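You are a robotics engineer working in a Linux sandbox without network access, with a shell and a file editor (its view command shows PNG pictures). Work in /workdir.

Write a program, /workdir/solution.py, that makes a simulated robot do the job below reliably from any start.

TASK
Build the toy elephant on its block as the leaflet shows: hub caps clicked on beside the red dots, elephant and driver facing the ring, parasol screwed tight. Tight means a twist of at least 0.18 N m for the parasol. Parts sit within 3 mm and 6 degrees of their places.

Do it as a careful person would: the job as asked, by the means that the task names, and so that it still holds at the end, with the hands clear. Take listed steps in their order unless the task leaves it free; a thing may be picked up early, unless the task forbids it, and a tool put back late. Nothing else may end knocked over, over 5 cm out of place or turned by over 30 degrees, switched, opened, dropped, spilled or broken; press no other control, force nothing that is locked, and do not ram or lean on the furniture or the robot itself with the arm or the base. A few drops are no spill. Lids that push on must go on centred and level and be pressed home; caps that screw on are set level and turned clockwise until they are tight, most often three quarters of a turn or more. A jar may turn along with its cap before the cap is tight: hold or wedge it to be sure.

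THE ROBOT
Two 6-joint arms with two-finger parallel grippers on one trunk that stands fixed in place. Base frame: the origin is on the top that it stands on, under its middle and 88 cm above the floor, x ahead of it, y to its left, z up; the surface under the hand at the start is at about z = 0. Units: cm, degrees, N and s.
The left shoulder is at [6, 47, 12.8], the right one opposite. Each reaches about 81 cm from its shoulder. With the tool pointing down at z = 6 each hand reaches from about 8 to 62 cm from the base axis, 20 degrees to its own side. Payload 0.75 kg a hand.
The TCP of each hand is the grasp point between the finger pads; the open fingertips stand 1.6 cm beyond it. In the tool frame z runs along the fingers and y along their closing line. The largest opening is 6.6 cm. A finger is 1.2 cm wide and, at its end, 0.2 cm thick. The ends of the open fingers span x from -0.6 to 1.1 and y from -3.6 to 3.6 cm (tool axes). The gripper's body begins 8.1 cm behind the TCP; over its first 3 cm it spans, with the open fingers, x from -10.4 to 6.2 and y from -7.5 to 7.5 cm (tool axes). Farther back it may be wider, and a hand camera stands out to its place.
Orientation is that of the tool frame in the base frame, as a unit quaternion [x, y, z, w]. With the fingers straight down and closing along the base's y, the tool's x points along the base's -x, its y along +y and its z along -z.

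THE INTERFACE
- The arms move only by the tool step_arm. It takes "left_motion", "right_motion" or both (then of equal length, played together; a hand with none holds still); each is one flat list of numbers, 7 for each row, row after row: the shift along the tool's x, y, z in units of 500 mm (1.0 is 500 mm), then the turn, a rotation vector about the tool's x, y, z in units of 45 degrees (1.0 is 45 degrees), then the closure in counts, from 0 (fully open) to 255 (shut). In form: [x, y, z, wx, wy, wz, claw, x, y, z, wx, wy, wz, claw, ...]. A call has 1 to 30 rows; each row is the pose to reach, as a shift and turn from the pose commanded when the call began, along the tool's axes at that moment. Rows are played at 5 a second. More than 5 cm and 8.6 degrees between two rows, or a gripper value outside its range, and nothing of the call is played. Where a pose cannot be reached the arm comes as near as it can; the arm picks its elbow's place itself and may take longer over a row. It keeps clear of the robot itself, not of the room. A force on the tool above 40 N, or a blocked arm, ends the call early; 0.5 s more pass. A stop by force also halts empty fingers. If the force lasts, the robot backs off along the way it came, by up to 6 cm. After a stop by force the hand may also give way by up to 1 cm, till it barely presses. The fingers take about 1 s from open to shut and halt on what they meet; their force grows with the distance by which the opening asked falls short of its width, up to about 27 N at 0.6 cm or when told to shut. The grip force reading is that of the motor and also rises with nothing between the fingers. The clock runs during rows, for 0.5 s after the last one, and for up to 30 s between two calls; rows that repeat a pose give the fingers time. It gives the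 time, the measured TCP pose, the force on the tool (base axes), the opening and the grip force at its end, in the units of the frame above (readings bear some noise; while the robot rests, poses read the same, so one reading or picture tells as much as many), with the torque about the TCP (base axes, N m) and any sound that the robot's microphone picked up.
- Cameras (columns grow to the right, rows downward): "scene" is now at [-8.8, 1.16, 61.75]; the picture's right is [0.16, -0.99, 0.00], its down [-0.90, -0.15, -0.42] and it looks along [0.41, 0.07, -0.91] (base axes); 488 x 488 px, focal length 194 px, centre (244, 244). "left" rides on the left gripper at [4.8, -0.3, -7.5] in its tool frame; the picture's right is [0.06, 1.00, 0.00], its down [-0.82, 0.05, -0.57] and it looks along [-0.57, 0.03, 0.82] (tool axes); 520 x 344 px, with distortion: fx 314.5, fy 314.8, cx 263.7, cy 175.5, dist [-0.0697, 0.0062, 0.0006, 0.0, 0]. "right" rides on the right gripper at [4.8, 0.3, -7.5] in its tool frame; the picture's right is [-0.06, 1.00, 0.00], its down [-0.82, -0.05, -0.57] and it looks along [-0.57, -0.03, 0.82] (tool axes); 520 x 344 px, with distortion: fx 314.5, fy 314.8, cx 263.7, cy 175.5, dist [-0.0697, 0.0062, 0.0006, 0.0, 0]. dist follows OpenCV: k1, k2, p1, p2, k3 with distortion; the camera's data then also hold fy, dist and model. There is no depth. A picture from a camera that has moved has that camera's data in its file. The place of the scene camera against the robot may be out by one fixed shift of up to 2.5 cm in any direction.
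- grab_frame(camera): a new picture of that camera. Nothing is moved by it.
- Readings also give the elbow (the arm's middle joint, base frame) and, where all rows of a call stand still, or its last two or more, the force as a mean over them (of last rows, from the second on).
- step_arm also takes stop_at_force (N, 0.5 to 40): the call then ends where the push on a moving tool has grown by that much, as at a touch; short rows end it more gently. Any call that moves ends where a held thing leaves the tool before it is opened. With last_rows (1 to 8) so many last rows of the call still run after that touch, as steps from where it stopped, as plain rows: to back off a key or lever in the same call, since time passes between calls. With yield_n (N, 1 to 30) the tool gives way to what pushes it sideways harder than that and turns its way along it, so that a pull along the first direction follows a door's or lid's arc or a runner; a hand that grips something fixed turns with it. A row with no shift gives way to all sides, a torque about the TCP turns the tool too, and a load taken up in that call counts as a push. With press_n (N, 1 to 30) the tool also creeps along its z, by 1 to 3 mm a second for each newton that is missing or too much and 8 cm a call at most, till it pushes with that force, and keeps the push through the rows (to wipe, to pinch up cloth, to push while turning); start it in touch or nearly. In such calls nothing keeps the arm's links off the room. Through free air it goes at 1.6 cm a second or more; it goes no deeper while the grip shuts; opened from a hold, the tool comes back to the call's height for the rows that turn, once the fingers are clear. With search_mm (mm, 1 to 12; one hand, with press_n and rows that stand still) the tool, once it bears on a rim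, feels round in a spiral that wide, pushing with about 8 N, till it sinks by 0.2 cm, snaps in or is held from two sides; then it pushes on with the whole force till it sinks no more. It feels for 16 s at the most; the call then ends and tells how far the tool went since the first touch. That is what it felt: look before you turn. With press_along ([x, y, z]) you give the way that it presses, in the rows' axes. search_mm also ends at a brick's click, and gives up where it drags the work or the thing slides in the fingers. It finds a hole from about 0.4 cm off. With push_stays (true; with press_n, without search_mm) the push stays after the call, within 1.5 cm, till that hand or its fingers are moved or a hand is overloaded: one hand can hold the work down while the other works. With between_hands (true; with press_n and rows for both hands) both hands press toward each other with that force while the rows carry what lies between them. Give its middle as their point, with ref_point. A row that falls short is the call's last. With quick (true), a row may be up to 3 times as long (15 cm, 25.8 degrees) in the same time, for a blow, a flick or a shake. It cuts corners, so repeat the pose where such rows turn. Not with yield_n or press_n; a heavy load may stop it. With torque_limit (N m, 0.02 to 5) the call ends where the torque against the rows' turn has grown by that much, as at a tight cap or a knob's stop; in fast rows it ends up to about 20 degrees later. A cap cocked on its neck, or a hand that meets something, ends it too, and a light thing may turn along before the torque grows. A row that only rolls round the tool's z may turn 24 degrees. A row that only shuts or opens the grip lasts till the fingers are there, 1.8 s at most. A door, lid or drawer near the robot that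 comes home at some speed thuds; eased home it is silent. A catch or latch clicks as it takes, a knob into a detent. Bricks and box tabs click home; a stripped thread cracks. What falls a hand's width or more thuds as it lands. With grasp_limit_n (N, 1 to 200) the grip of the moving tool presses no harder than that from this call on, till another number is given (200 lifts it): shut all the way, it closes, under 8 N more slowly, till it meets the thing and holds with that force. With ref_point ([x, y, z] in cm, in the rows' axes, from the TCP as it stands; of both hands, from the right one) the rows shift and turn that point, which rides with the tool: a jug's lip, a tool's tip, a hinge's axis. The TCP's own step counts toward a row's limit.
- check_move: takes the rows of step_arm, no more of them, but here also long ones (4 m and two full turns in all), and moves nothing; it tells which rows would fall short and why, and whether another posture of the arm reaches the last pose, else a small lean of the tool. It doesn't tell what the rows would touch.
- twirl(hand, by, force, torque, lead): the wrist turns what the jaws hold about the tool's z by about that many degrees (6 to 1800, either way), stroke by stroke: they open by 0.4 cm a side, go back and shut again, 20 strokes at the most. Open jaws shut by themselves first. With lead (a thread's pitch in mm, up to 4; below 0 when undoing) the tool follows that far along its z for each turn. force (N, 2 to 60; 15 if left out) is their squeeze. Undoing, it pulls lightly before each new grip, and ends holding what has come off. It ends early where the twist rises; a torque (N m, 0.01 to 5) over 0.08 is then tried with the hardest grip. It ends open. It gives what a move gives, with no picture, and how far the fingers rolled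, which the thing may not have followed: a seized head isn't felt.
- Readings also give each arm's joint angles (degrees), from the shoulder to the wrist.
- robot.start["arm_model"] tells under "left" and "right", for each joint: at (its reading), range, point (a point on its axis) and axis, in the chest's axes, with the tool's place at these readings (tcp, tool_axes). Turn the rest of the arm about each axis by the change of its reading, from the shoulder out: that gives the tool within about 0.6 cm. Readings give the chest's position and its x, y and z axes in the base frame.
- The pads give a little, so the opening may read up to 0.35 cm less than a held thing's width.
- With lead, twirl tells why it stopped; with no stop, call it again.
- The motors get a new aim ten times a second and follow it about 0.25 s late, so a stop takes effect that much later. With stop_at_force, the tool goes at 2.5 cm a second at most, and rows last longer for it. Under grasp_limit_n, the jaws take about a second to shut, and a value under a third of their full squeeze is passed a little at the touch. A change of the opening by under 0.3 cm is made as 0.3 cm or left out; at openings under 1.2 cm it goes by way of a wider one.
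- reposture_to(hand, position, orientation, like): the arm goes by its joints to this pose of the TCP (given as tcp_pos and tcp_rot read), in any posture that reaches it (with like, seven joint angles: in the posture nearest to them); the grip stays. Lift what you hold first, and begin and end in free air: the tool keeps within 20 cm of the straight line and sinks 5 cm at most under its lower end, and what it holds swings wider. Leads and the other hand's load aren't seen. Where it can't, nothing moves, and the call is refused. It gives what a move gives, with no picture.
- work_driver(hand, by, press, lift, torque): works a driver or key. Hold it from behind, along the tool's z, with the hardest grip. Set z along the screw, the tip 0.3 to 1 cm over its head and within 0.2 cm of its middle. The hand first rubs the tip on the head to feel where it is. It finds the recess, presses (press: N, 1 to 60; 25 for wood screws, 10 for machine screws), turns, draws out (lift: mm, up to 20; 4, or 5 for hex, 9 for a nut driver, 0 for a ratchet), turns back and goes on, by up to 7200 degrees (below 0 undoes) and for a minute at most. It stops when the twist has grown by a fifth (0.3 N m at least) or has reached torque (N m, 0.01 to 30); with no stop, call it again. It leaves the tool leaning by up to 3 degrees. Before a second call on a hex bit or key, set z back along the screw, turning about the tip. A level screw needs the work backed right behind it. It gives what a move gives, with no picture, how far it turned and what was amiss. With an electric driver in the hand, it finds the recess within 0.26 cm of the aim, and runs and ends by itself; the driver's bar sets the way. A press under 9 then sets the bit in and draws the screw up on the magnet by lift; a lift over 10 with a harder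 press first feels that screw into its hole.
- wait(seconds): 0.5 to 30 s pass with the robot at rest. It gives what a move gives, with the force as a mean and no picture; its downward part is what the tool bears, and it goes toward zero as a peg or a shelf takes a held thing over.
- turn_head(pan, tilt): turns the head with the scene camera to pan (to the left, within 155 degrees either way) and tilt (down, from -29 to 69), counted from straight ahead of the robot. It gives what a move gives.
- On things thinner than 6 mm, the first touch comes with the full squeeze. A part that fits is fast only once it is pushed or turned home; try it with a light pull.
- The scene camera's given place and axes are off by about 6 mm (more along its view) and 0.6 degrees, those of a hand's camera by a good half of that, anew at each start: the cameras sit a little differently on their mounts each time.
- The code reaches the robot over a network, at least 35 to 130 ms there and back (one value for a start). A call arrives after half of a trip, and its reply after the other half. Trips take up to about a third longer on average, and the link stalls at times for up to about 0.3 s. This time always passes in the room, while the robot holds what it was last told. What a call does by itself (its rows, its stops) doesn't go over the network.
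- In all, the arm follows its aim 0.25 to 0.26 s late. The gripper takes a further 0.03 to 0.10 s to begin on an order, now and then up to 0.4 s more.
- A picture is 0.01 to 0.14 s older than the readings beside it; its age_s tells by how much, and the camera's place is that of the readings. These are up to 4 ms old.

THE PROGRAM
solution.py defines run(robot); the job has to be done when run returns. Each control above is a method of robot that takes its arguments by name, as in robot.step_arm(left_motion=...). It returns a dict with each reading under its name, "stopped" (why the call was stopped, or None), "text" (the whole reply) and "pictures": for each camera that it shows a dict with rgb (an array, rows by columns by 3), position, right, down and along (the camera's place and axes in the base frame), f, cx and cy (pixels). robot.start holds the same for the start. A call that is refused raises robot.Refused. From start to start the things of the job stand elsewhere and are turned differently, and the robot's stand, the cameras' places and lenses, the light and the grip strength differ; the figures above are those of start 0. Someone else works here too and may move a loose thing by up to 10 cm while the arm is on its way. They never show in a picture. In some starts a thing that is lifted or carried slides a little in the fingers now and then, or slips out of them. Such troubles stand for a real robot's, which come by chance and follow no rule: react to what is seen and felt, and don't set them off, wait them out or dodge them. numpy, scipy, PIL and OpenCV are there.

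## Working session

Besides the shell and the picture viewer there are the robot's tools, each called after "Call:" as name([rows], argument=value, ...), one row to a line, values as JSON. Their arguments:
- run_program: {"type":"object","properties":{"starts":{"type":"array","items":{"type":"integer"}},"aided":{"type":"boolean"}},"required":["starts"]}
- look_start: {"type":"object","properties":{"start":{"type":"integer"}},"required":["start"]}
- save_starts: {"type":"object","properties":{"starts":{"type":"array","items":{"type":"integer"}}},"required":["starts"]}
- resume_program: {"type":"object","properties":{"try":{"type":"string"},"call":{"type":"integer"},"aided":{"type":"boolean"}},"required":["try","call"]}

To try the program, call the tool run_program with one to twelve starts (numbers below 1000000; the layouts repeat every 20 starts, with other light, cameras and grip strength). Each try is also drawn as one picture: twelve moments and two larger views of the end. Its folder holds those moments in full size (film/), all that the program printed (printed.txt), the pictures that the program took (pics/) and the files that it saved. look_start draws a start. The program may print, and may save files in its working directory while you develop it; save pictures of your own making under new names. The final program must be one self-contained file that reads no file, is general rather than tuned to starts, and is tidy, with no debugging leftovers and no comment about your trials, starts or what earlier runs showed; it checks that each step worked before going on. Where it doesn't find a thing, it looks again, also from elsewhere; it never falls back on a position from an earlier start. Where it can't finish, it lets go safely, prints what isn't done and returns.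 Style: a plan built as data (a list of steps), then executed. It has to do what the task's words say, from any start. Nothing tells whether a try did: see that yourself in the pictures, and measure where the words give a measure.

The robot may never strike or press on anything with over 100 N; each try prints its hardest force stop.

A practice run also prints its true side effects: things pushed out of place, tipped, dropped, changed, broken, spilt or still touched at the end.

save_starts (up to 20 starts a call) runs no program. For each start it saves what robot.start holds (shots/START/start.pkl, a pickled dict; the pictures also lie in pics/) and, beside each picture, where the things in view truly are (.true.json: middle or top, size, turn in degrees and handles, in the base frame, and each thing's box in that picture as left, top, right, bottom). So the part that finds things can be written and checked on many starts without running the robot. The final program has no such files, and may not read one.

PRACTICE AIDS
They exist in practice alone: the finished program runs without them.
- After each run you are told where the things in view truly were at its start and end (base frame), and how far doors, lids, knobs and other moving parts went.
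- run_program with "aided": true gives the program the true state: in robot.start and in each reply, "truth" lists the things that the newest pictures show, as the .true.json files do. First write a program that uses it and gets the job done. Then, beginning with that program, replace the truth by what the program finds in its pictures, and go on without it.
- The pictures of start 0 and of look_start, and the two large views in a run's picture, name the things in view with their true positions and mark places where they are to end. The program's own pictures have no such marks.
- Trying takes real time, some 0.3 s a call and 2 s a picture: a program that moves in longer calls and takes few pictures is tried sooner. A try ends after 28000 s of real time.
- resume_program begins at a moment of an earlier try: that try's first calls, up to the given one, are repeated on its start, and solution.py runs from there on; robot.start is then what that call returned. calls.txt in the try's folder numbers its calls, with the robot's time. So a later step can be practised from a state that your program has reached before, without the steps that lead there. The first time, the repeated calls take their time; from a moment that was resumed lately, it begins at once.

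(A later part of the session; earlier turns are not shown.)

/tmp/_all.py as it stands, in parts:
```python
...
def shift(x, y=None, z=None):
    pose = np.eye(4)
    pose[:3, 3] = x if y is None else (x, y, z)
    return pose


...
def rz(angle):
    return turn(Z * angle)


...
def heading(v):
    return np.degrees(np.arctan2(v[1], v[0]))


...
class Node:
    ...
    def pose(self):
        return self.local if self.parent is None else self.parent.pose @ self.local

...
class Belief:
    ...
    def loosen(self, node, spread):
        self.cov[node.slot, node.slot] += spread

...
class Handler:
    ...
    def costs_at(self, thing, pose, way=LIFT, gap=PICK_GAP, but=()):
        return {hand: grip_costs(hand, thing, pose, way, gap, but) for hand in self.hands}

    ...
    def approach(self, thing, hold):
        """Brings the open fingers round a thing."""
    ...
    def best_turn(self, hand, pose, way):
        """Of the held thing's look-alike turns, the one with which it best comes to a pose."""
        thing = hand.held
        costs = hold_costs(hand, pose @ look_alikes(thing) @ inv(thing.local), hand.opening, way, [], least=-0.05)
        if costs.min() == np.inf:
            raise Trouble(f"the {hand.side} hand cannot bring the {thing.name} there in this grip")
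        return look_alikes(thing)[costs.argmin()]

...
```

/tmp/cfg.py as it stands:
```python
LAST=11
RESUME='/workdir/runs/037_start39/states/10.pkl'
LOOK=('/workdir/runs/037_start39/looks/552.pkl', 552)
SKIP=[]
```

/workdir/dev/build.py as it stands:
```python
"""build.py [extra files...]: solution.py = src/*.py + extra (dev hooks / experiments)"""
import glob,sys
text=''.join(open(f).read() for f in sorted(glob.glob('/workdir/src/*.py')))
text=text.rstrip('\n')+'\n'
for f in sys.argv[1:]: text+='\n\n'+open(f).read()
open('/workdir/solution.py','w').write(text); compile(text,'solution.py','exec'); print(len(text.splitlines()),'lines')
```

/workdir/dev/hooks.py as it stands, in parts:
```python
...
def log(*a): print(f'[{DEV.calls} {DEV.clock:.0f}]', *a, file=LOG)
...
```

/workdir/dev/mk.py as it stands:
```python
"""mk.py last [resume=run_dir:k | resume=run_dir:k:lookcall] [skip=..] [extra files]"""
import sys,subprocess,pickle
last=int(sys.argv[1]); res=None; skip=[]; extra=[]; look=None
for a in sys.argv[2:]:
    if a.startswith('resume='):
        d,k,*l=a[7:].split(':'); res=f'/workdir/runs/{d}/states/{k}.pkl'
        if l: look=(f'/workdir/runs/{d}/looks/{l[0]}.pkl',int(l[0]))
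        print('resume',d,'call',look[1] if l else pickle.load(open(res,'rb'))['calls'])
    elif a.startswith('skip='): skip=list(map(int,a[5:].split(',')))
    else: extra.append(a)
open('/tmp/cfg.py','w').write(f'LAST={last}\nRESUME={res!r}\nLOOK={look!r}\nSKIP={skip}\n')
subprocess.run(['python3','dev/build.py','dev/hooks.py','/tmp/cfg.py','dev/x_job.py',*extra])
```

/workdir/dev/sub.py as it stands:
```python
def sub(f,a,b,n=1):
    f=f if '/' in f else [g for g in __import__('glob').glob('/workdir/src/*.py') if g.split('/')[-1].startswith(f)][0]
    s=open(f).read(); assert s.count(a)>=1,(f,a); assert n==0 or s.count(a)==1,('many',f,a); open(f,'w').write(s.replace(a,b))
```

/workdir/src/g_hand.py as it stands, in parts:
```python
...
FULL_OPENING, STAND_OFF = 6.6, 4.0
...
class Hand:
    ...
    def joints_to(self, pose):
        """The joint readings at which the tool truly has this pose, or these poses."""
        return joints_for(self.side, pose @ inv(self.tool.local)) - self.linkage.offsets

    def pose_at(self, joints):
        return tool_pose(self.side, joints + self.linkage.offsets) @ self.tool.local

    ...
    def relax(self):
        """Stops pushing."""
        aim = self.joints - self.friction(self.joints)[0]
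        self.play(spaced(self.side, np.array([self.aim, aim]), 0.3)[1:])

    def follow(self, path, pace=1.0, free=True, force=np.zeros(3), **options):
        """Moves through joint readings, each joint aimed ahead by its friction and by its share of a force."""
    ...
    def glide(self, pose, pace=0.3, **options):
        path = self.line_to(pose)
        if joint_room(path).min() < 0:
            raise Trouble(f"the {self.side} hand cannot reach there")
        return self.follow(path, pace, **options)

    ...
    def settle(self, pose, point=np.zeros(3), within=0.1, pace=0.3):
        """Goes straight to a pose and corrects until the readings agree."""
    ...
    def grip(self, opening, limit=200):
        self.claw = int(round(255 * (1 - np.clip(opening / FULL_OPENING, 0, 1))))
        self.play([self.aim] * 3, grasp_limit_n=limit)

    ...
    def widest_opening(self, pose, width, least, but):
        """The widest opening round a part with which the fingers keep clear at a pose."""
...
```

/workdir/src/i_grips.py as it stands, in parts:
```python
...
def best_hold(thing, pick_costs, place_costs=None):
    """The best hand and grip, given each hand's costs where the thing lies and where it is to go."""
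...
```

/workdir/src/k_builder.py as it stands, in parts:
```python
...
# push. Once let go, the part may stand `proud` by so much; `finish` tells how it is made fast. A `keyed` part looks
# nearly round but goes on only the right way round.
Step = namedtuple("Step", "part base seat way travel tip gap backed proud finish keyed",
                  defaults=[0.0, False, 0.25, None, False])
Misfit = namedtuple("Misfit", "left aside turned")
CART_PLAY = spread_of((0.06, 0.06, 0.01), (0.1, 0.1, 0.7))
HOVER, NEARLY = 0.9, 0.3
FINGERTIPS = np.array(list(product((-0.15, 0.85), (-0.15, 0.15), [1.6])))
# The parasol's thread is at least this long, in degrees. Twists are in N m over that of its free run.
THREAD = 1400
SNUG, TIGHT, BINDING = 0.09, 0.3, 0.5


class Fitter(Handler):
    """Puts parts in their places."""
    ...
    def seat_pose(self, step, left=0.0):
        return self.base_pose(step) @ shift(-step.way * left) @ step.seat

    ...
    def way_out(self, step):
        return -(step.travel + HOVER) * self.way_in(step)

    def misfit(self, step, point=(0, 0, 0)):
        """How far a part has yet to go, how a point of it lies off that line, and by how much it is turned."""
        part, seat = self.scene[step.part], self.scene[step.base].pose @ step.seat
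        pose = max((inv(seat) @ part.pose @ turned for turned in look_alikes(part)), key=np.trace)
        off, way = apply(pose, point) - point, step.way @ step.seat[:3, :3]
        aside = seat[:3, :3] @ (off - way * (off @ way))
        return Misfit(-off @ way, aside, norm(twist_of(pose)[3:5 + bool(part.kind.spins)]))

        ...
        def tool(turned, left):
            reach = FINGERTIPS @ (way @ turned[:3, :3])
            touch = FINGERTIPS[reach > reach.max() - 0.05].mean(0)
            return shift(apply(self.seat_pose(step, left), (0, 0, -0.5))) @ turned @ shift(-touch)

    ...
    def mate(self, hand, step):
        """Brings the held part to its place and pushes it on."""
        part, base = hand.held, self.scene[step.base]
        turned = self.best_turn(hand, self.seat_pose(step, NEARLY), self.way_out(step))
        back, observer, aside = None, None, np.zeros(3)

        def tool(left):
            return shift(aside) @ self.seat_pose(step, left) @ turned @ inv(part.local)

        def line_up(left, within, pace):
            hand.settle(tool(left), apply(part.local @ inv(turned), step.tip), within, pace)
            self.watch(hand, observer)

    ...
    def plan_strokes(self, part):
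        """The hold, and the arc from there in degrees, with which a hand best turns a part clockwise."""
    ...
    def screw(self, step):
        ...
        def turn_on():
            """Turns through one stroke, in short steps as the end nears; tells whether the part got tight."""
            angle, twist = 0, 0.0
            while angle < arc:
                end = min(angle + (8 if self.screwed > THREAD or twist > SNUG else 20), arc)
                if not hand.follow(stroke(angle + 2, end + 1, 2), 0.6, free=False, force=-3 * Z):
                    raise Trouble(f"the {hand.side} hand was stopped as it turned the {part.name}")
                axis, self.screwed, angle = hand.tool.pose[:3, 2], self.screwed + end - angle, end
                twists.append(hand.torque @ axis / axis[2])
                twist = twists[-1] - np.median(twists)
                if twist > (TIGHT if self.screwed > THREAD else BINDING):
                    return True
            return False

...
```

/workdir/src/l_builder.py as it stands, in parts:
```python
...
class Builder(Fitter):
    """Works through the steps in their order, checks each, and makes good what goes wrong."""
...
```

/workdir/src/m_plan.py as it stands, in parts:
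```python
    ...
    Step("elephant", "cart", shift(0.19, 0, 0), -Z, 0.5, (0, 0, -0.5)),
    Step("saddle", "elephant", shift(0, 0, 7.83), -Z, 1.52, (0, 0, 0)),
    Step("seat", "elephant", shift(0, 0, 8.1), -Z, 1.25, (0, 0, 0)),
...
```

Call:
resume_program(try="037_start39", call=552)

```text
start 39: the program ran to its end; ended at 1465 s after 168 calls; force stops 0; side effects: none; picture: runs/044_start39/film.png
truly, at the start (base frame, cm): wheeled axle middle [7.1, 15.3, 3.0], turned 96.0 degrees; spoked wheel middle [7.4, -12.7, 3.0], turned 17.0 degrees; wheeled axle middle [13.9, 16.0, 3.0], turned 96.0 degrees; spoked wheel middle [13.9, -10.8, 3.0], turned 17.0 degrees; brass elephant middle [35.8, 17.3, 5.0], turned 24.0 degrees; red saddle middle [35.0, 35.3, 1.7], turned -180.0 degrees; round seat middle [16.9, 29.3, 1.0], turned 15.0 degrees; elephant driver middle [39.3, -1.8, 2.0], turned 47.0 degrees; red hub cap middle [9.2, -18.7, 3.0], turned 17.0 degrees; red hub cap middle [15.7, -16.7, 3.0], turned 17.0 degrees; parasol middle [19.8, -33.7, 2.4], turned 158.0 degrees; toy cart middle [26.8, -2.0, 4.7], turned -90.0 degrees; toy elephant leaflet middle [54.8, -3.4, 13.3], turned -89.0 degrees; parasol block middle [36.6, -27.0, 1.0], turned -90.0 degrees; wheel rack middle [11.6, -14.6, 1.2], turned -73.0 degrees; axle rest middle [10.5, 15.8, 1.6], turned -84.0 degrees
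truly, at the end (base frame, cm): wheeled axle middle [23.2, -2.2, 4.3], turned -4.0 degrees; spoked wheel middle [31.8, -6.0, 4.2], turned 176.0 degrees; wheeled axle middle [32.0, -2.6, 4.3], turned -4.0 degrees; spoked wheel middle [23.0, -5.5, 4.2], turned -6.0 degrees; brass elephant middle [25.5, -1.8, 10.0], turned -95.0 degrees; red saddle middle [28.0, -2.1, 12.0], turned 79.0 degrees; round seat middle [28.0, -2.0, 14.7], turned 145.0 degrees; elephant driver middle [22.7, -1.6, 16.1], turned -96.0 degrees; red hub cap middle [31.7, -7.2, 4.3], turned 176.0 degrees; red hub cap middle [22.9, -6.8, 4.3], turned -3.0 degrees; parasol middle [28.0, -2.0, 17.9], turned 107.0 degrees; parasol block middle [36.6, -27.0, 1.0], turned -90.0 degrees
100:0.01 200:0.08 300:0.04 400:0.09 500:0.05 600:0.11 700:0.07 800:0.04 900:0.05 1000:0.06 1100:0.03 1200:0.07 1300:0.06 1400:0.05 1440:0.02 1450:0.21 1460:0.10 1470:0.09 1480:0.10 1490:0.15 1500:0.20 1510:0.13 1520:0.22 1530:0.23 1540:0.17 1550:0.34 1560:0.35 1570:0.35 1580:0.46 1590:0.56 1600:0.73
undone [] calls 720
```

```bash
cd /workdir && python3 - <<'E'
import re,numpy as np
for run in ('042','043'):
    R=[]
    for l in open(f'runs/{run}_start39/log.txt'):
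        if ' TRUE ' in l:
            c=re.findall(r'z \[([^]]*)\]',l)
            if len(c)==4: R.append([[float(v) for v in s.split(',')] for s in c])
    R=np.array(R)
    for a,b in ((0,11),(11,22),(22,60)):
        X=R[a:b]
        if len(X): print(run,a,b,'S-P',(X[:,1]-X[:,0]).mean(0).round(3),'D-P',(X[:,2]-X[:,0]).mean(0).round(3),'E-P',(X[:,3]-X[:,0]).mean(0).round(3))
E
for r in 037_start39 037_start28 031_start45 037_start24 037_start33 037_start32 037_start27; do echo $r $(grep -A1 "look .* parasol" runs/$r/log.txt | grep "tip left" | tail -22 | head -17 | awk '{printf "%s ", $5}'); done
```

```text
042 0 11 S-P [ 0.009  0.064 -3.118] D-P [ 0.009 -0.018 -5.9  ] E-P [-2.491 -0.018 -7.9  ]
042 11 22 S-P [ 0.064  0.045 -3.2  ] D-P [ 0.018 -0.055 -5.9  ] E-P [-2.491  0.082 -7.9  ]
043 0 11 S-P [ 0.027  0.073 -3.118] D-P [ 0.018 -0.027 -5.9  ] E-P [-2.482 -0.027 -7.9  ]
043 11 22 S-P [ 0.064  0.055 -3.2  ] D-P [ 0.009 -0.036 -5.9  ] E-P [-2.5    0.073 -7.9  ]
043 22 60 S-P [ 0.1    0.    -3.197] D-P [ 0.021 -0.097 -5.9  ] E-P [-2.491  0.197 -7.9  ]
037_start39 0.54 0.50 0.50 0.49 0.46 0.44 0.42 0.39 0.36 0.34 0.30 0.28 0.26 0.22 0.19 0.15 0.14
037_start28 0.45 0.44 0.43 0.43 0.40 0.36 0.32 0.28 0.26 0.24 0.21 0.19 0.15 0.12 0.09 0.06 0.04
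031_start45 0.50 0.48 0.46 0.41 0.38 0.36 0.31 0.27 0.24 0.22 0.20 0.17 0.14 0.10 0.05 0.04 0.01
037_start24 0.43 0.40 0.46 0.44 0.44 0.43 0.39 0.37 0.34 0.32 0.29 0.26 0.23 0.20 0.17 0.15 0.12
037_start33 0.47 0.47 0.47 0.46 0.45 0.43 0.40 0.37 0.35 0.31 0.30 0.27 0.26 0.23 0.20 0.18 0.16
037_start32 0.47 0.45 0.49 0.49 0.48 0.45 0.42 0.39 0.35 0.32 0.31 0.29 0.26 0.23 0.21 0.18 0.16
037_start27 0.54 0.54 0.50 0.49 0.46 0.41 0.36 0.33 0.29 0.26 0.23 0.22 0.18 0.14 0.11 0.09 0.06
```

```bash
cd /workdir && cat > dev/x_tw4.py <<'E'
def _screw(self, step):
    part = self.scene[step.part]
    hold, arc = self.plan_strokes(part)
    hand, spin = hold.hand, rz(heading(part.local[:, 0])) @ hold.turned
    self.approach(part, hold)
    seat0 = self.seat_pose(step, self.misfit(step).left) @ spin
    def at(angles, up=0.0):
        return hand.joints_to(np.array([shift(0, 0, up) @ seat0 @ rz(-a) @ hold.grip.pose for a in angles]))
    def truth():
        T = hand.robot.grab_frame(camera=hand.side)['truth']; T = T['things'] if isinstance(T, dict) and 'things' in T else T
        if isinstance(T, dict): T = [t for v in T.values() for t in (v['things'] if isinstance(v, dict) else v)]
        g = lambda n: next(t for t in T if t['name'] == n)
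        z = lambda t: (t['centre'][2] + sum(t['foot_top_z'])) / 3
        return z(g('parasol')), z(g('brass elephant')), g('parasol')['yaw'] - g('brass elephant')['yaw'], g('parasol')['tilt']
    S = dict(a=0, total=0, out=[])
    def turn(d, force=-3.0):
        a = S['a']; hand.follow(at(np.linspace(a, a + d, abs(d) // 2 + 1)[1:]), 0.8, free=False, force=force * Z)
        S['a'] += d; S['total'] += d
    def regrip(to):
        hand.relax(); hand.grip(FULL_OPENING)
        hand.follow(at(np.linspace(S['a'], to, abs(S['a'] - to) // 2 + 2)[1:])); S['a'] = to
        hand.settle(hand.pose_at(at([to])[0]), within=0.12); hand.grip(0)
    def pull():
        hand.follow(at([S['a']], 0.35), 0.15, free=False)
        p, e, y, t = truth()
        hand.follow(at([S['a']], -0.05), 0.15, free=False, force=-3 * Z)
        held = p - e < 8.4
        S['out'].append('%d:%s(%.2f,%.2f)' % (S['total'], 'H' if held else 'free', p, e))
        return held
    def note(t): S['out'].append(str(t))
    hand.grip(0)
    try: SCRIPT(turn, regrip, pull, note, S, truth)
    finally: print(*S['out'])
    hand.relax(); hand.grip(FULL_OPENING)
    hand.glide(hand.tool.pose @ shift(0, 0, -STAND_OFF), 0.25)
Fitter.screw = _screw
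Builder.look_over = lambda self: True
E
cat > /tmp/s4.py <<'E'
def SCRIPT(turn, regrip, pull, note, S, truth):
    pull()
    for _ in range(5):
        turn(20); pull()
    regrip(0); note('R'); pull()
    for _ in range(2):
        turn(50); pull()
    for _ in range(3):
        for _ in range(5):
            turn(-20, 0.0); pull()
        regrip(100); note('R')
E
python3 dev/mk.py 11 resume=037_start39:10:552 /tmp/s4.py dev/x_tw4.py
```

```text
2489 lines
resume 037_start39 call 552
```

Call:
resume_program(try="037_start39", call=552, aided=true)

```text
start 39: the program ran to its end; ended at 1275 s after 134 calls; force stops 0; side effects: none; picture: runs/045_start39/film.png
truly, at the start (base frame, cm): wheeled axle middle [7.1, 15.3, 3.0], turned 96.0 degrees; spoked wheel middle [7.4, -12.7, 3.0], turned 17.0 degrees; wheeled axle middle [13.9, 16.0, 3.0], turned 96.0 degrees; spoked wheel middle [13.9, -10.8, 3.0], turned 17.0 degrees; brass elephant middle [35.8, 17.3, 5.0], turned 24.0 degrees; red saddle middle [35.0, 35.3, 1.7], turned -180.0 degrees; round seat middle [16.9, 29.3, 1.0], turned 15.0 degrees; elephant driver middle [39.3, -1.8, 2.0], turned 47.0 degrees; red hub cap middle [9.2, -18.7, 3.0], turned 17.0 degrees; red hub cap middle [15.7, -16.7, 3.0], turned 17.0 degrees; parasol middle [19.8, -33.7, 2.4], turned 158.0 degrees; toy cart middle [26.8, -2.0, 4.7], turned -90.0 degrees; toy elephant leaflet middle [54.8, -3.4, 13.3], turned -89.0 degrees; parasol block middle [36.6, -27.0, 1.0], turned -90.0 degrees; wheel rack middle [11.6, -14.6, 1.2], turned -73.0 degrees; axle rest middle [10.5, 15.8, 1.6], turned -84.0 degrees
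truly, at the end (base frame, cm): wheeled axle middle [23.2, -2.5, 4.3], turned 1.0 degrees; spoked wheel middle [32.1, -5.7, 4.2], turned -179.0 degrees; wheeled axle middle [32.0, -2.4, 4.3], turned 1.0 degrees; spoked wheel middle [23.3, -5.9, 4.2], turned 1.0 degrees; brass elephant middle [25.5, -2.2, 10.0], turned -88.0 degrees; red saddle middle [28.0, -2.2, 12.0], turned 92.0 degrees; round seat middle [28.0, -2.1, 14.8], turned 161.0 degrees; elephant driver middle [22.7, -2.3, 16.1], turned -89.0 degrees; red hub cap middle [32.2, -7.1, 4.3], turned -179.0 degrees; parasol middle [28.0, -2.1, 18.3], turned 2.0 degrees; parasol block middle [36.6, -27.0, 1.0], turned -90.0 degrees
0:free(18.93,10.03) 20:H(18.87,10.57) 40:H(18.70,10.50) 60:H(18.70,10.43) 80:H(18.60,10.33) 100:H(18.60,10.33) R 100:H(18.30,10.00) 150:H(18.40,10.13) 200:H(18.30,10.00) 180:H(18.40,10.13) 160:H(18.80,10.50) 140:H(18.27,10.00) 120:H(18.60,10.30) 100:H(18.77,10.50) R 80:H(18.40,10.07) 60:H(18.30,10.00) 40:H(18.30,10.00) 20:H(18.60,10.30) 0:H(18.40,10.03) R -20:free(18.53,10.03) -40:free(18.57,10.03) -60:free(18.67,10.03) -80:H(18.33,10.03) -100:free(18.60,10.03) R
undone ['parasol'] calls 686
```

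```bash
cd /workdir && sed -i "s/at(\[S\['a'\]\], 0.35)/at([S['a']], 0.45)/" dev/x_tw4.py && cat > /tmp/s4.py <<'E'
def SCRIPT(turn, regrip, pull, note, S, truth):
    for cycle in range(6):
        S['total'] = 0; note('\n')
        note('%.2f' % truth()[0])
        turn(100); note('%.2f' % truth()[0])
        regrip(20); note('%.2f' % truth()[0]); turn(40); turn(-60, 0.0)
        regrip(100)
        turn(-10, 0.0)
        for _ in range(3):
            pull(); turn(-30, 0.0)
        pull()
        regrip(0)
E
python3 dev/mk.py 11 resume=037_start39:10:552 /tmp/s4.py dev/x_tw4.py
```

```text
2490 lines
resume 037_start39 call 552
```

Call:
resume_program(try="037_start39", call=552, aided=true)

```text
start 39: the program ran to its end; ended at 1511 s after 244 calls; force stops 0; side effects: none; picture: runs/046_start39/film.png
truly, at the start (base frame, cm): wheeled axle middle [7.1, 15.3, 3.0], turned 96.0 degrees; spoked wheel middle [7.4, -12.7, 3.0], turned 17.0 degrees; wheeled axle middle [13.9, 16.0, 3.0], turned 96.0 degrees; spoked wheel middle [13.9, -10.8, 3.0], turned 17.0 degrees; brass elephant middle [35.8, 17.3, 5.0], turned 24.0 degrees; red saddle middle [35.0, 35.3, 1.7], turned -180.0 degrees; round seat middle [16.9, 29.3, 1.0], turned 15.0 degrees; elephant driver middle [39.3, -1.8, 2.0], turned 47.0 degrees; red hub cap middle [9.2, -18.7, 3.0], turned 17.0 degrees; red hub cap middle [15.7, -16.7, 3.0], turned 17.0 degrees; parasol middle [19.8, -33.7, 2.4], turned 158.0 degrees; toy cart middle [26.8, -2.0, 4.7], turned -90.0 degrees; toy elephant leaflet middle [54.8, -3.4, 13.3], turned -89.0 degrees; parasol block middle [36.6, -27.0, 1.0], turned -90.0 degrees; wheel rack middle [11.6, -14.6, 1.2], turned -73.0 degrees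; axle rest middle [10.5, 15.8, 1.6], turned -84.0 degrees
truly, at the end (base frame, cm): wheeled axle middle [23.2, -2.6, 4.3], turned 4.0 degrees; spoked wheel middle [32.2, -5.5, 4.2], turned -175.0 degrees; wheeled axle middle [32.0, -2.2, 4.3], turned 4.0 degrees; spoked wheel middle [23.4, -6.0, 4.2], turned 4.0 degrees; brass elephant middle [25.5, -2.2, 10.0], turned -86.0 degrees; red saddle middle [28.0, -2.1, 12.0], turned 95.0 degrees; round seat middle [28.0, -2.0, 14.8], turned 164.0 degrees; elephant driver middle [22.7, -2.4, 16.1], turned -87.0 degrees; red hub cap middle [32.3, -6.8, 4.3], turned -176.0 degrees; parasol middle [28.0, -2.0, 18.3], turned -2.0 degrees; parasol block middle [36.6, -27.0, 1.0], turned -90.0 degrees

 18.30 18.27 18.27 70:H(18.30,10.00) 40:H(18.30,10.00) 10:free(18.77,10.03) -20:free(18.60,10.03) 
 18.27 18.27 18.27 70:H(18.30,10.00) 40:H(18.60,10.33) 10:free(18.60,10.03) -20:free(18.53,10.03) 
 18.30 18.27 18.27 70:H(18.30,10.00) 40:H(18.30,10.00) 10:free(19.03,10.03) -20:H(18.37,10.03) 
 18.33 18.27 18.27 70:H(18.30,10.00) 40:H(18.60,10.30) 10:free(18.63,10.03) -20:free(18.50,10.03) 
 18.30 18.27 18.27 70:H(18.30,10.00) 40:H(18.33,10.07) 10:free(18.60,10.03) -20:free(18.53,10.00) 
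 18.33 18.30 18.27 70:H(18.30,10.00) 40:H(18.73,10.43) 10:free(18.70,10.03) -20:free(18.60,10.03)
undone ['parasol'] calls 796
```

```bash
cd /workdir && cat > dev/x_tw5.py <<'E'
def _screw(self, step):
    part = self.scene[step.part]
    def probe(tag):
        hold, arc = self.plan_strokes(part)
        hand, spin = hold.hand, rz(heading(part.local[:, 0])) @ hold.turned
        self.approach(part, hold)
        seat0 = self.seat_pose(step, self.misfit(step).left) @ spin
        at = lambda angles: hand.joints_to(np.array([seat0 @ rz(-a) @ hold.grip.pose for a in angles]))
        hand.grip(0); out = []
        if tag == 'first':
            hand.follow(at(range(2, 41, 2)), 0.8, free=False, force=-3 * Z); hand.relax(); hand.grip(FULL_OPENING)
            hand.follow(at(range(38, -1, -2))); hand.settle(hand.pose_at(at([0])[0]), within=0.12); hand.grip(0)
        for a in range(0, 80, 20):
            hand.follow(at(range(a + 2, a + 21, 2)), 0.6, free=False, force=-3 * Z)
            out.append('%d:%.2f' % (1460 + a, hand.torque @ hand.tool.pose[:3, 2] / hand.tool.pose[2, 2]))
        hand.follow(at(range(78, -1, -2)), 0.6, free=False, force=-3 * Z)
        print(tag, *out)
        hand.relax(); hand.grip(FULL_OPENING)
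        self.scene.loosen(self.scene["cart"], CART_PLAY * 9)
        hand.glide(hand.tool.pose @ shift(0, 0, -STAND_OFF), 0.25)
    def nudge_(name, d):
        thing = self.scene[name]
        hold = best_hold(thing, self.costs_at(thing, thing.pose, 0.1 * Z))
        self.approach(thing, hold); hand = hold.hand
        hand.grip(0, 6)
        hand.glide(shift(*d) @ hand.tool.pose, 0.1)
        hand.grip(hand.widest_opening(hand.tool.pose, hand.opening, 0.4, []))
        hand.glide(hand.tool.pose @ shift(0, 0, -STAND_OFF), 0.25)
        self.scene.loosen(self.scene["cart"], CART_PLAY * 9)
        T = hand.robot.grab_frame(camera=hand.side)['truth']; T = T['things'] if isinstance(T, dict) and 'things' in T else T
        if isinstance(T, dict): T = [t for v in T.values() for t in (v['things'] if isinstance(v, dict) else v)]
        print([(t['name'][-6:], t['centre']) for t in T if t['name'] in ('parasol', 'round seat', 'red saddle')])
    probe('first'); probe('again')
    nudge_('seat', (0, -0.05, 0)); probe('seat')
    nudge_('saddle', (0, 0.03, 0)); probe('saddle')
Fitter.screw = _screw
Builder.look_over = lambda self: True
E
python3 dev/mk.py 11 resume=037_start39:10:719 dev/x_tw5.py
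```

```text
2476 lines
resume 037_start39 call 719
```

Call:
resume_program(try="037_start39", call=719, aided=true)

```text
start 39: the program ran to its end; ended at 1678 s after 108 calls; force stops 0; side effects: none; picture: runs/047_start39/film.png
truly, at the start (base frame, cm): wheeled axle middle [7.1, 15.3, 3.0], turned 96.0 degrees; spoked wheel middle [7.4, -12.7, 3.0], turned 17.0 degrees; wheeled axle middle [13.9, 16.0, 3.0], turned 96.0 degrees; spoked wheel middle [13.9, -10.8, 3.0], turned 17.0 degrees; brass elephant middle [35.8, 17.3, 5.0], turned 24.0 degrees; red saddle middle [35.0, 35.3, 1.7], turned -180.0 degrees; round seat middle [16.9, 29.3, 1.0], turned 15.0 degrees; elephant driver middle [39.3, -1.8, 2.0], turned 47.0 degrees; red hub cap middle [9.2, -18.7, 3.0], turned 17.0 degrees; red hub cap middle [15.7, -16.7, 3.0], turned 17.0 degrees; parasol middle [19.8, -33.7, 2.4], turned 158.0 degrees; toy cart middle [26.8, -2.0, 4.7], turned -90.0 degrees; toy elephant leaflet middle [54.8, -3.4, 13.3], turned -89.0 degrees; parasol block middle [36.6, -27.0, 1.0], turned -90.0 degrees; wheel rack middle [11.6, -14.6, 1.2], turned -73.0 degrees; axle rest middle [10.5, 15.8, 1.6], turned -84.0 degrees
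truly, at the end (base frame, cm): wheeled axle middle [23.3, -2.4, 4.3], turned 0.0 degrees; wheeled axle middle [32.1, -2.5, 4.3], turned 0.0 degrees; spoked wheel middle [23.3, -5.7, 4.2], turned 0.0 degrees; brass elephant middle [25.6, -2.1, 10.0], turned -89.0 degrees; red saddle middle [28.0, -2.0, 12.0], turned 89.0 degrees; round seat middle [28.1, -1.9, 14.8], turned 157.0 degrees; elephant driver middle [22.8, -2.1, 16.1], turned -89.0 degrees; parasol middle [28.1, -2.0, 17.9], turned -99.0 degrees; parasol block middle [36.6, -27.0, 1.0], turned -90.0 degrees
first 1460:0.12 1480:0.11 1500:0.11 1520:0.15
again 1460:0.15 1480:0.17 1500:0.19 1520:0.23
[('saddle', [28.1, -2.1, 12.0]), ('d seat', [28.1, -2.0, 14.8]), ('arasol', [28.1, -2.1, 17.9])]
seat 1460:0.13 1480:0.15 1500:0.15 1520:0.20
[('saddle', [28.1, -2.0, 12.0]), ('d seat', [28.1, -2.0, 14.8]), ('arasol', [28.1, -2.0, 17.9])]
saddle 1460:0.12 1480:0.18 1500:0.16 1520:0.20
undone [] calls 827
```

```bash
cd /workdir && python3 - <<'E'
exec(open('/workdir/dev/sub.py').read())
sub('k_', '''# The parasol's thread is at least this long, in degrees. Twists are in N m over that of its free run.
THREAD = 1400
SNUG, TIGHT, BINDING = 0.09, 0.3, 0.5
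''', '''THREAD = 1470  # degrees by which the parasol turns until it meets the seat
SNUG, TIGHT, FIRM = 0.1, 0.4, 0.68  # N m over what it takes to turn the parasol while it runs freely


def twist_needed(turned):
    """More is asked of a twist that comes too early for the seat, or that grows slowly as the parts give."""
    return TIGHT if abs(turned - THREAD) < 70 or turned > THREAD + 170 else FIRM
''')
sub('k_', '''(8 if self.screwed > THREAD or twist > SNUG else 20)''', '''(8 if self.screwed > THREAD - 40 or twist > SNUG else 20)''')
sub('k_', '''                if twist > (TIGHT if self.screwed > THREAD else BINDING):''', '''                if twist > twist_needed(self.screwed):''')
sub('k_', '''# nearly round but goes on only the right way round.
Step = namedtuple("Step", "part base seat way travel tip gap backed proud finish keyed",
                  defaults=[0.0, False, 0.25, None, False])''', '''# nearly round but goes on only the right way round. One that a screw may drag along is set `askew` against that.
Step = namedtuple("Step", "part base seat way travel tip gap backed proud finish keyed askew",
                  defaults=[0.0, False, 0.25, None, False, 0.0])''')
sub('k_', '''        turned = self.best_turn(hand, self.seat_pose(step, NEARLY), self.way_out(step))
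''', '''        turned = rz(step.askew) @ self.best_turn(hand, self.seat_pose(step, NEARLY), self.way_out(step))
''')
sub('m_', '''-Z, 1.52, (0, 0, 0)),''', '''-Z, 1.52, (0, 0, 0), askew=3),''')
E
grep -n "" runs/037_start39/log.txt | sed -n 425,462p | cut -c1-200
```

```text
425:[304 580] look right cart:0.64/194 rear_axle:0.60/61 block:0.69/132 front_axle:0.00/0? rear_wheel:0.32/137! rest:0.00/0? driver:0.57/60 front_wheel:0.65/222 rear_cap:0.56/120 front_cap:0.64/93 cpu
426:[304 580]     tip left 0.94 aside [ 0.24  0.   -0.15] rot [-0.61  0.5  -0.36]
427:[305 582] move right rows/pace 0.12 err [ 0.16 -0.34 -0.08] at [32.94 -7.57  5.44] F [13.4  8.8 -4.7] op 1.49
428:[306 582] look right cart:0.67/207 rear_axle:0.61/65 block:0.72/127 front_axle:0.00/0? rear_wheel:0.50/149 rest:0.00/0? driver:0.59/65 front_wheel:0.67/224 rear_cap:0.58/120 front_cap:0.66/92 cpu 
429:[306 582]     tip left 0.74 aside [-0.02 -0.    0.06] rot [ 0.02  0.01 -0.14]
430:[307 584] move right rows/pace 0.12 err [ 0.25 -0.13  0.05] at [32.99 -7.42  5.38] F [ -8.6 -11.5   4.1] op 1.49
431:[308 584] look right cart:0.64/215 rear_axle:0.63/58 block:0.72/136 front_axle:0.00/0? rear_wheel:0.49/131 rest:0.00/0? driver:0.58/56 front_wheel:0.67/222 rear_cap:0.60/118 front_cap:0.65/95 cpu 
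432:[308 584]     tip left 0.53 aside [0.02 0.   0.01] rot [ 0.12 -0.21 -0.61]
433:[309 587] move right rows/pace 0.12 err [ 0.03 -0.38  0.  ] at [33.07 -7.07  5.38] F [-15.9 -20.1   3.9] op 1.49
434:[310 587] look right cart:0.64/225 rear_axle:0.63/67 block:0.70/166 front_axle:0.00/0? rear_wheel:0.49/118 rest:0.00/0? driver:0.51/59 front_wheel:0.65/215 rear_cap:0.55/119 front_cap:0.64/96 cpu 
435:[310 587]     tip left 0.23 aside [ 0.06  0.   -0.  ] rot [-0.52  0.76 -0.2 ]
436:[311 589] move left rows/pace 0.12 err [ 0.02  0.16 -0.28] at [31.88  3.75  4.97] F [-10.4  25.5   2.2] op 0.00
437:[312 590] move right rows/pace 0.12 err [-0.   -0.17  0.04] at [33.07 -7.07  5.42] F [-1.4 -8.4 -4.1] op 1.49
438:[313 590] look right cart:0.65/224 rear_axle:0.53/69 block:0.71/172 front_axle:0.00/0? rear_wheel:0.49/116 rest:0.00/0? driver:0.43/50 front_wheel:0.66/215 rear_cap:0.55/121 front_cap:0.65/96 cpu 
439:[313 590]     tip left 0.22 aside [0.06 0.   0.03] rot [0.11 0.19 0.34]
440:[314 593] move left rows/pace 0.12 err [ 0.14  0.19 -0.19] at [32.03  3.76  5.06] F [-3.5 21.7 -6.5] op 0.00
441:[315 594] move right rows/pace 0.12 err [ 0.01 -0.16  0.01] at [33.09 -7.08  5.38] F [ 8.8 -7.8  3. ] op 1.49
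442:[316 594] look right cart:0.63/226 rear_axle:0.56/67 block:0.71/169 front_axle:0.00/0? rear_wheel:0.46/113 rest:0.00/0? driver:0.48/52 front_wheel:0.66/217 rear_cap:0.55/121 front_cap:0.62/96 cpu 
443:[316 594]     tip left 0.20 aside [0.05 0.   0.02] rot [-0.15  0.2   0.17]
444:[317 596] REPLY step_arm None {'heard': 'snap'}
445:[317 596] move left rows/pace 0.12 err [ 0.35  0.17 -0.01] at [32.25  3.72  5.25] F [-4.3 26.7 -0.5] op 0.00
446:[318 598] REPLY step_arm stopped in row 5 (right hand): the force on the tool passed its limit at 40 N (the readings are from after the stop); the commanded pose is now the measured one {'stopped 
447:[320 600] move right rows/pace 0.12 err [-0.02 -0.14  0.06] at [33.06 -6.98  5.44] F [-6.1 -5.4 -2.2] op 1.49
448:[321 600] look right cart:0.65/225 rear_axle:0.64/74 block:0.68/185 front_axle:0.00/0? rear_wheel:0.45/103 rest:0.00/0? driver:0.52/49 front_wheel:0.65/215 rear_cap:0.54/120 front_cap:0.63/97 cpu 
449:[321 600]     tip left 0.10 aside [0.02 0.   0.04] rot [-0.07  0.19  0.44]
450:[323 603] grip right 6.60 -> 6.55 0.1
451:[324 606] move right rows/pace 0.25 err [ 0.01 -0.05 -0.15] at [35.78 -7.75  8.38] F [14.6 12.3  0.5] op 6.55
452:[326 610] move left rows/pace 0.25 err [ 0.26 -0.04 -0.01] at [32.63  6.22  5.31] F [ 3.3 -2.7 -1.9] op 0.00
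453:[327 612] grip left 6.60 -> 6.61 0.0
454:[328 612] look left cart:0.64/115 block:0.66/256 rear_axle:0.64/358 front_axle:0.68/142 rack:0.58/38 driver:0.71/97 rear_wheel:0.64/73 front_wheel:0.00/0? rear_cap:0.00/0? front_cap:0.00/0? cpu 0.
455:[328 612]     tip left 0.11 aside [-0.01 -0.    0.15] rot [-0.32  0.17  0.5 ]
456:[329 612] look right cart:0.71/261 rear_axle:0.74/92 block:0.70/163 front_axle:0.53/14? rest:0.70/106 rear_wheel:0.59/243 driver:0.66/78 front_wheel:0.59/159 elephant:0.66/79 rear_cap:0.64/98 fron
457:[329 612]     tip left 0.12 aside [0.07 0.   0.09] rot [-0.2   0.01  0.47]
458:[329 612] DONE rear cap [0.12 0.12 0.51]
459:[329 612] STATE 6
460:[330 619] move left rows/pace 1.0 err [-0.19  0.02  0.02] at [28.16 47.92 29.98] F [-1.8 -2.  -5.2] op 6.61
461:[331 624] move right rows/pace 1.0 err [-0.06 -0.08  0.08] at [ 27.14 -47.02  30.59] F [-0.4 -2.2 -2. ] op 6.55
462:[332 624] headfit rest 0.73/185
```

```bash
cd /workdir && sed -n 20,95p runs/037_start38/log.txt | cut -c1-200
```

```text
[12 33] look left elephant:0.66/430 cart:0.71/198 rack:0.68/88 rear_axle:0.61/224 rest:0.60/181 block:0.76/131 seat:0.73/180 front_wheel:0.55/57 rear_wheel:0.00/0? rear_cap:0.64/19? cpu 0.3
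[12 33] CONFIRM elephant True
[13 38] move left rows/pace 1.0 err [ 0.18 -0.    0.06] at [34.68 44.16 13.17] F [ 4.7  0.  -0.2] op 6.59
[14 38] look left rest:0.79/139 saddle:0.71/256 rear_axle:0.63/79 front_axle:0.62/163 cpu 0.1
[14 38] CONFIRM saddle True
[14 38] STEP front axle
[14 38] PICK front axle left cost 5.1 lean -100 z [-0.37  0.06 -0.93]
[15 41] grip left 5.56 -> 5.62 0.1
[16 45] move left rows/pace 1.0 err [ 0.05 -0.03  0.03] at [15.95 28.17  7.73] F [-2.6  3.3 -2.4] op 5.62
[17 45] look left rest:0.78/473 rear_axle:0.57/204 front_axle:0.62/365 cpu 0.2
[18 47] move left rows/pace 0.3 err [ 0.04 -0.09  0.07] at [15.35 28.26  6.11] F [0.6 1.2 1.2] op 5.62
[19 47] look left rest:0.77/493 front_axle:0.59/418 rear_axle:0.58/144 cpu 0.1
[20 49] grip left 5.96 -> 6.01 0.0
[21 51] move left rows/pace 0.2 err [ 0.01 -0.01  0.1 ] at [14.54 28.48  4.1 ] F [-5.6  4.1  3.6] op 5.94
[22 51] look left rest:0.71/490 front_axle:0.55/513 rear_axle:0.41/73 cpu 0.2
[23 53] move left rows/pace 0.2 err [ 0.11 -0.02  0.12] at [14.94 28.16  4.12] F [-3.9  3.9  0.6] op 5.98
[24 55] move left rows/pace 0.2 err [ 0.07 -0.    0.09] at [14.9  28.18  4.09] F [0.9 0.5 1.7] op 5.98
[25 57] grip left 0.00 -> 4.68 33.2
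[26 60] move left rows/pace 0.25 err [ 0.08 -0.01 -0.01] at [14.97 28.17  8.1 ] F [ 1.7 -3.5 -2.3] op 4.68
[27 60] look left rest:0.72/268 front_axle:0.59/522 rear_axle:0.33/234! cpu 0.2
[28 62] REPLY step_arm stopped in row 6 (left hand): the held thing left the tool; the commanded pose is now the measured one {'stopped in row 6 (left hand)': 'the held thing left the tool; the comman
[30 64] move left rows/pace 0.75 err [-5.82  9.01  3.31] at [17.61 25.13 10.19] F [ 1.1 -2.7  0. ] op 0.00
[30 64] TROUBLE the left hand was stopped on its way
[30 64] STATE 1
[31 69] move left rows/pace 1.0 err [ 0.    0.02 -0.09] at [28.18 46.99 30.23] F [ 2.5 -0.6  1.3] op 0.00
[32 69] headfit rest 0.68/135
[32 69] headfit rack 0.74/185
[32 69] headfit elephant 0.73/122
[32 69] headfit saddle 0.76/68
[32 69] headfit holder 0.78/45
[32 69] headfit parasol 0.75/44
[32 69] headfit seat 0.74/37
[32 69] headfit driver 0.68/26
[34 78] move left rows/pace 1.0 err [-0.1   0.15 -0.06] at [21.26 25.69 15.33] F [-0.3  0.  -2. ] op 0.00
[35 80] grip left 6.60 -> 6.55 0.0
[36 80] look left rest:0.73/553 rear_axle:0.53/205 front_axle:0.42/190 cpu 0.3
[36 80] CONFIRM front axle True
[36 80] STEP front axle
[36 80] PICK front axle left cost 3.6 lean -110 z [-0.52 -0.16 -0.84]
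[37 85] move left rows/pace 1.0 err [ 0.03 -0.06 -0.08] at [18.33 30.64  6.91] F [ 2.  -0.3 -2.9] op 6.55
[38 85] look left front_axle:0.15/407! rear_axle:0.62/121 rack:0.75/17? rear_wheel:0.00/9? rest:0.75/420 cpu 0.8
[38 85] TROUBLE the front axle is not where it was
[38 85] STATE 2
[39 92] move left rows/pace 1.0 err [ 0.01 -0.07  0.04] at [28.17 46.87 30.34] F [3.  0.7 1.2] op 6.55
[40 92] headfit rest 0.69/131
[40 92] headfit rack 0.74/185
[40 92] headfit elephant 0.74/122
[40 92] headfit saddle 0.75/68
[40 92] headfit holder 0.78/45
[40 92] headfit parasol 0.75/44
[40 92] headfit seat 0.74/37
[40 92] headfit driver 0.68/26
[42 99] move left rows/pace 1.0 err [-0.05 -0.02 -0.04] at [24.41 29.49 17.14] F [-1.2  0.9 -2.1] op 6.55
[43 99] look left rest:0.70/378 front_axle:0.30/197! rear_axle:0.57/190 rack:0.70/23? cart:0.74/28 rear_wheel:0.00/6? block:0.78/14? rear_cap:0.69/19? cpu 0.2
[43 99] CONFIRM rest True
[44 103] move left rows/pace 1.0 err [-0.01  0.06 -0.14] at [22.72 27.19 15.43] F [ 0.  -1.6 -4. ] op 6.55
[45 103] look left rest:0.72/402 rear_axle:0.55/195 front_axle:0.40/170 cpu 0.2
[45 103] CONFIRM front axle True
[45 103] STEP front axle
[45 103] PICK front axle left cost 7.3 lean -90 z [-0.26 -0.12 -0.96]
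[46 108] move left rows/pace 1.0 err [ 0.02 -0.    0.05] at [15.53 31.32  7.17] F [-0.1  0.3  0.3] op 6.55
[47 108] look left front_axle:0.13/326! rear_axle:0.56/37 rack:0.77/39 rest:0.71/489 cpu 0.9
[47 108] TROUBLE the front axle is not where it was
[47 108] STATE 3
[48 115] move left rows/pace 1.0 err [-0.04  0.    0.1 ] at [28.08 46.96 30.39] F [5.9 0.4 5.6] op 6.55
[49 115] headfit rest 0.67/137
[49 115] headfit rack 0.74/185
[49 115] headfit elephant 0.73/122
[49 115] headfit saddle 0.75/67
[49 115] headfit holder 0.78/45
[49 115] headfit parasol 0.76/44
[49 115] headfit seat 0.75/37
[49 115] headfit driver 0.68/25
[51 122] move left rows/pace 1.0 err [-0.07  0.02  0.  ] at [24.38 29.56 17.19] F [-1.8  2.2 -2.1] op 6.55
[52 122] look left rest:0.72/417 rear_axle:0.55/189 front_axle:0.19/164! rack:0.64/24? cart:0.74/31 block:0.72/17? rear_wheel:0.00/4? rear_cap:0.67/18? cpu 0.2
[52 122] CONFIRM rest True
```

```bash
cd /workdir && sed -n 96,125p runs/037_start38/log.txt | cut -c1-160 | grep -v "move\|headfit"; cat src/h_eyes.py
```

```text
[54 125] look left rest:0.72/359 rear_axle:0.57/197 front_axle:0.38/176! cpu 0.1
[54 125] search left front axle True [ 8.57 17.23  1.37] up [ 0.97  0.   -0.26] share 0.72
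[55 125] look left rest:0.72/447 rear_axle:0.56/197 front_axle:0.67/42 cpu 0.1
[55 125] CONFIRM front axle True
[55 125] STEP front axle
[55 125] PICK front axle left cost 4.3 lean -120 z [-0.29  0.09 -0.95]
[57 130] look left rest:0.61/476 front_axle:0.73/402 rear_axle:0.00/0? cpu 0.1
[59 133] look left rest:0.60/406 front_axle:0.70/462 rear_axle:0.00/0? cpu 0.1
[60 135] grip left 5.56 -> 5.54 0.0
[62 137] look left rest:0.67/321 front_axle:0.69/536 rear_axle:0.00/0? cpu 0.1
[63 139] grip left 0.00 -> 4.68 32.9
[65 142] look left rest:0.56/375 front_axle:0.68/534 rear_axle:0.69/65 cpu 0.1
[68 151] look left front_axle:0.64/536 cart:0.70/171 rack:0.57/74 block:0.65/104 front_wheel:0.81/23? rear_wheel:0.67/134 driver:0.00/0? front_cap:0.00/0? rear_
[68 151]     tip left 9.22 aside [-0.09 -0.    1.67] rot [-0.06  0.18 -0.11]
[70 153] look left front_axle:0.66/534 cart:0.72/234 rack:0.72/102 block:0.63/141 front_wheel:0.63/23? rear_wheel:0.66/138 driver:0.00/0? front_cap:0.00/0? rear
[70 153]     tip left 9.17 aside [ 0.04  0.   -0.02] rot [0.03 0.17 0.2 ]
[75 162] look left cart:0.72/235 front_axle:0.66/535 rack:0.75/106 block:0.67/130 front_wheel:0.66/24? rear_wheel:0.65/139 driver:0.00/0? front_cap:0.00/0? rear
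[75 162]     tip left 8.74 aside [-0.11 -0.   -0.12] rot [0.27 0.18 0.09]
# ---------------------------------------------------------------- looking

DOWN = np.diag([-1.0, 1, -1, 1])


class Eyes:
    """Takes the pictures and keeps the scene true to them."""

    def __init__(self, robot, scene):
        self.robot, self.scene = robot, scene
        self.hands = list(scene.hands.values())
        self.head = scene.add(Camera("scene", np.eye(4)), spread_of(1.4, 0.5))
        self.finger_looks = dict.fromkeys(SIDES, 0)

    def picture(self, camera):
        picture = Picture(self.robot.grab_frame(camera=camera.name)["pictures"][camera.name])
        if camera is self.head:
            camera.local, camera.mount = picture.read_pose @ inv(camera.mount) @ camera.local, picture.read_pose
        else:
            self.scene.hands[camera.name].take_pose(picture.read_pose @ inv(camera.mount))
        if camera.table_tint is None:
            camera.table_tint = picture.measure_table()
        picture.table_tint = camera.table_tint
        return picture

    def look(self, hand, slacks=None):
        """Measures all that a hand's camera shows; tells for each thing whether it was there."""
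        scene, camera = self.scene, hand.camera
        picture = self.last = self.picture(camera)
        if not hand.held and self.finger_looks[hand.side] < 4:
            fit, accept = scene.fit(camera, picture, hand.tool, hand.fingers, [], 0)
            if fit.share > 0.3:
                self.finger_looks[hand.side] += 1
                accept()
        seen = scene.measure_all(camera, picture, slacks or {})
        for thing, there in seen.items():
            if thing.fit.points > 40 and not LEAST_SHARE - 0.06 < thing.fit.share < SURE_SHARE:
                thing.confirmed = there or (thing.confirmed and thing.name in STEADY)
        return seen

    def viewpoints(self, hands, point, distance, elevation, across, hidden):
        """Postures from which a hand's camera sees a point, as (hand, joints), the best first."""
        options = []
        grid = np.array(list(product(range(0, 360, 15), (-24, -12, 0, 12, 24), (1, 1.25, 1.6))))
        for hand in hands:
            mount = hand.camera.local
            poses = np.array([shift(point) @ rz(turned) @ ry(elevation + raised - 55) @ DOWN
                              @ shift(-mount[:3, 3] - mount[:3, 2] * distance * far) for turned, raised, far in grid])
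            joints = hand.joints_to(poses)
            costs = hand.awkwardness(joints) + abs(grid[:, 1]) / 15 + 4 * (grid[:, 2] - 1)
            costs += 0.004 * np.nan_to_num(travel(hand.joints, joints))
            costs += 5 * ((poses @ mount)[:, :3, 2] @ across) ** 2
            options += [(cost, hand, j, pose @ mount) for cost, j, pose in zip(costs, joints, poses) if cost < np.inf]
        for _, hand, joints, camera in sorted(options, key=lambda option: option[0]):
            blockers = [(shape, inv(camera) @ hand.camera.pose @ pose)
                        for shape, pose in self.scene.bodies(hand.camera, hidden, everything=True)
                        if shape is not hand.fingers or pose[2, 3] > 12]
            if not covered(apply(inv(camera), [point]), blockers, 0.5)[0] and hand.clearance(joints)[0] > 2.0:
                yield hand, joints

    def go_and_see(self, point, distance, elevation, across=np.zeros(3), hidden=(), hands=None):
        """Brings a free hand's camera to bear on a point, if it can across some direction; gives that hand."""
        free = [hand for hand in hands or self.hands if not hand.held]
        for hand, joints in islice(self.viewpoints(free, point, distance, elevation, across, hidden), 6):
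            with suppress(Trouble):
                hand.travel_to(joints, 2.0, opening=FULL_OPENING)
                return hand
        return None

    def overview(self, tilt=58):
        """A picture of the whole table, with the hands out of the way."""
        for hand in self.hands:
            hand.park()
        if abs(self.hands[0].reply["head pan, tilt"] - np.array([0, tilt])).max() > 2:
            self.hands[0].call("turn_head", pan=0, tilt=tilt)
        return self.picture(self.head)

    def confirm(self, thing):
        """Has a close look at where a thing should be, and for it round about."""
        view = dict(point=thing.middle, distance=19 + thing.shape.radius, elevation=55, hidden=self.scene.family(thing))
        nearest = min(self.hands, key=lambda hand: norm(SHOULDER[hand.side] - thing.middle))
        nearest.other.park()
        hand = self.go_and_see(**view, hands=[nearest])
        if not hand:
            nearest.park()
            hand = self.go_and_see(**view)
        thing.confirmed = False
        if hand:
            seen = self.look(hand, {thing: thing.on_table(thing.pose, 0.5, 10)})
            thing.confirmed |= bool(thing.parent and seen.get(thing))
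            if not thing.confirmed and self.scene.search(hand.camera, self.last, thing):
                self.look(hand)
        if not thing.confirmed:
            self.scene.forget(thing)
        return thing.confirmed

    def study(self, thing):
        """Looks closely at a nearly round thing from its side, to tell which way it faces."""
        for _ in range(3):
            hand = self.go_and_see(thing.middle, 14, 60, thing.pose[:3, 0], [thing])
            if not hand or not self.look(hand, {thing: thing.on_table(thing.pose, 0.4, 5)}).get(thing):
                return
            if abs(self.scene.find_turn(hand.camera, self.last, thing)) < 30:
                return

    def survey(self):
        """Finds everything on the table, or makes sure that it is still where it was."""
        scene = self.scene
        picture = self.overview()
        loose = [thing for thing in scene.things.values() if thing not in scene.family(scene["cart"])[1:]]
        for thing in loose:
            if thing.found and thing.parent is None and thing.name not in STEADY:
                fit = scene.fit(self.head, picture, thing, thing.shape, scene.bodies(self.head, [thing]), 0)[0]
                thing.confirmed &= fit.points < 20 or fit.share > HEAD_SHARE
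        for thing in loose:
            if not thing.found and (thing.name not in NESTS or thing.name == "parasol"):
                scene.search(self.head, picture, thing)
        for thing in sorted(loose[1:], key=lambda thing: (thing.parent is not None, thing.middle[1])):
            if thing.found and not thing.confirmed:
                self.confirm(thing)
        for thing in loose:
            if not thing.found:
                self.hunt(thing)

    def hunt(self, thing):
        """Looks for a thing that is not where it was, from the head and then with the hands."""
        scene, last_place = self.scene, None if thing.new else thing.middle
        scene.forget(thing)
        picture = self.overview()
        if scene.search(self.head, picture, thing) and (thing.name == "leaflet" or self.confirm(thing)):
            return
        taken = shadow(picture, scene.bodies(self.head), 1) | ~picture.table_area(self.head.pose)
        places = [place for place, _ in seeds(picture, self.head.pose, thing.shape, taken, None)][:3]
        grid = [np.array([x, y, 0.0]) for x in (10, 27, 44) for y in range(-38, 39, 19) if np.hypot(x, y) > 12]
        if last_place is not None:
            places = [last_place * (1, 1, 0), *places]
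            grid.sort(key=lambda place: norm(place - last_place))
        for place in places + grid:
            nearest = min(self.hands, key=lambda hand: norm(SHOULDER[hand.side] - place))
            nearest.other.park()
            hand = self.go_and_see(place + Z, 30, 70, hands=[nearest])
            if hand:
                self.look(hand)
                if scene.search(hand.camera, self.last, thing) and self.confirm(thing):
                    return
        raise Trouble(f"the {thing.name} is nowhere to be seen")
```

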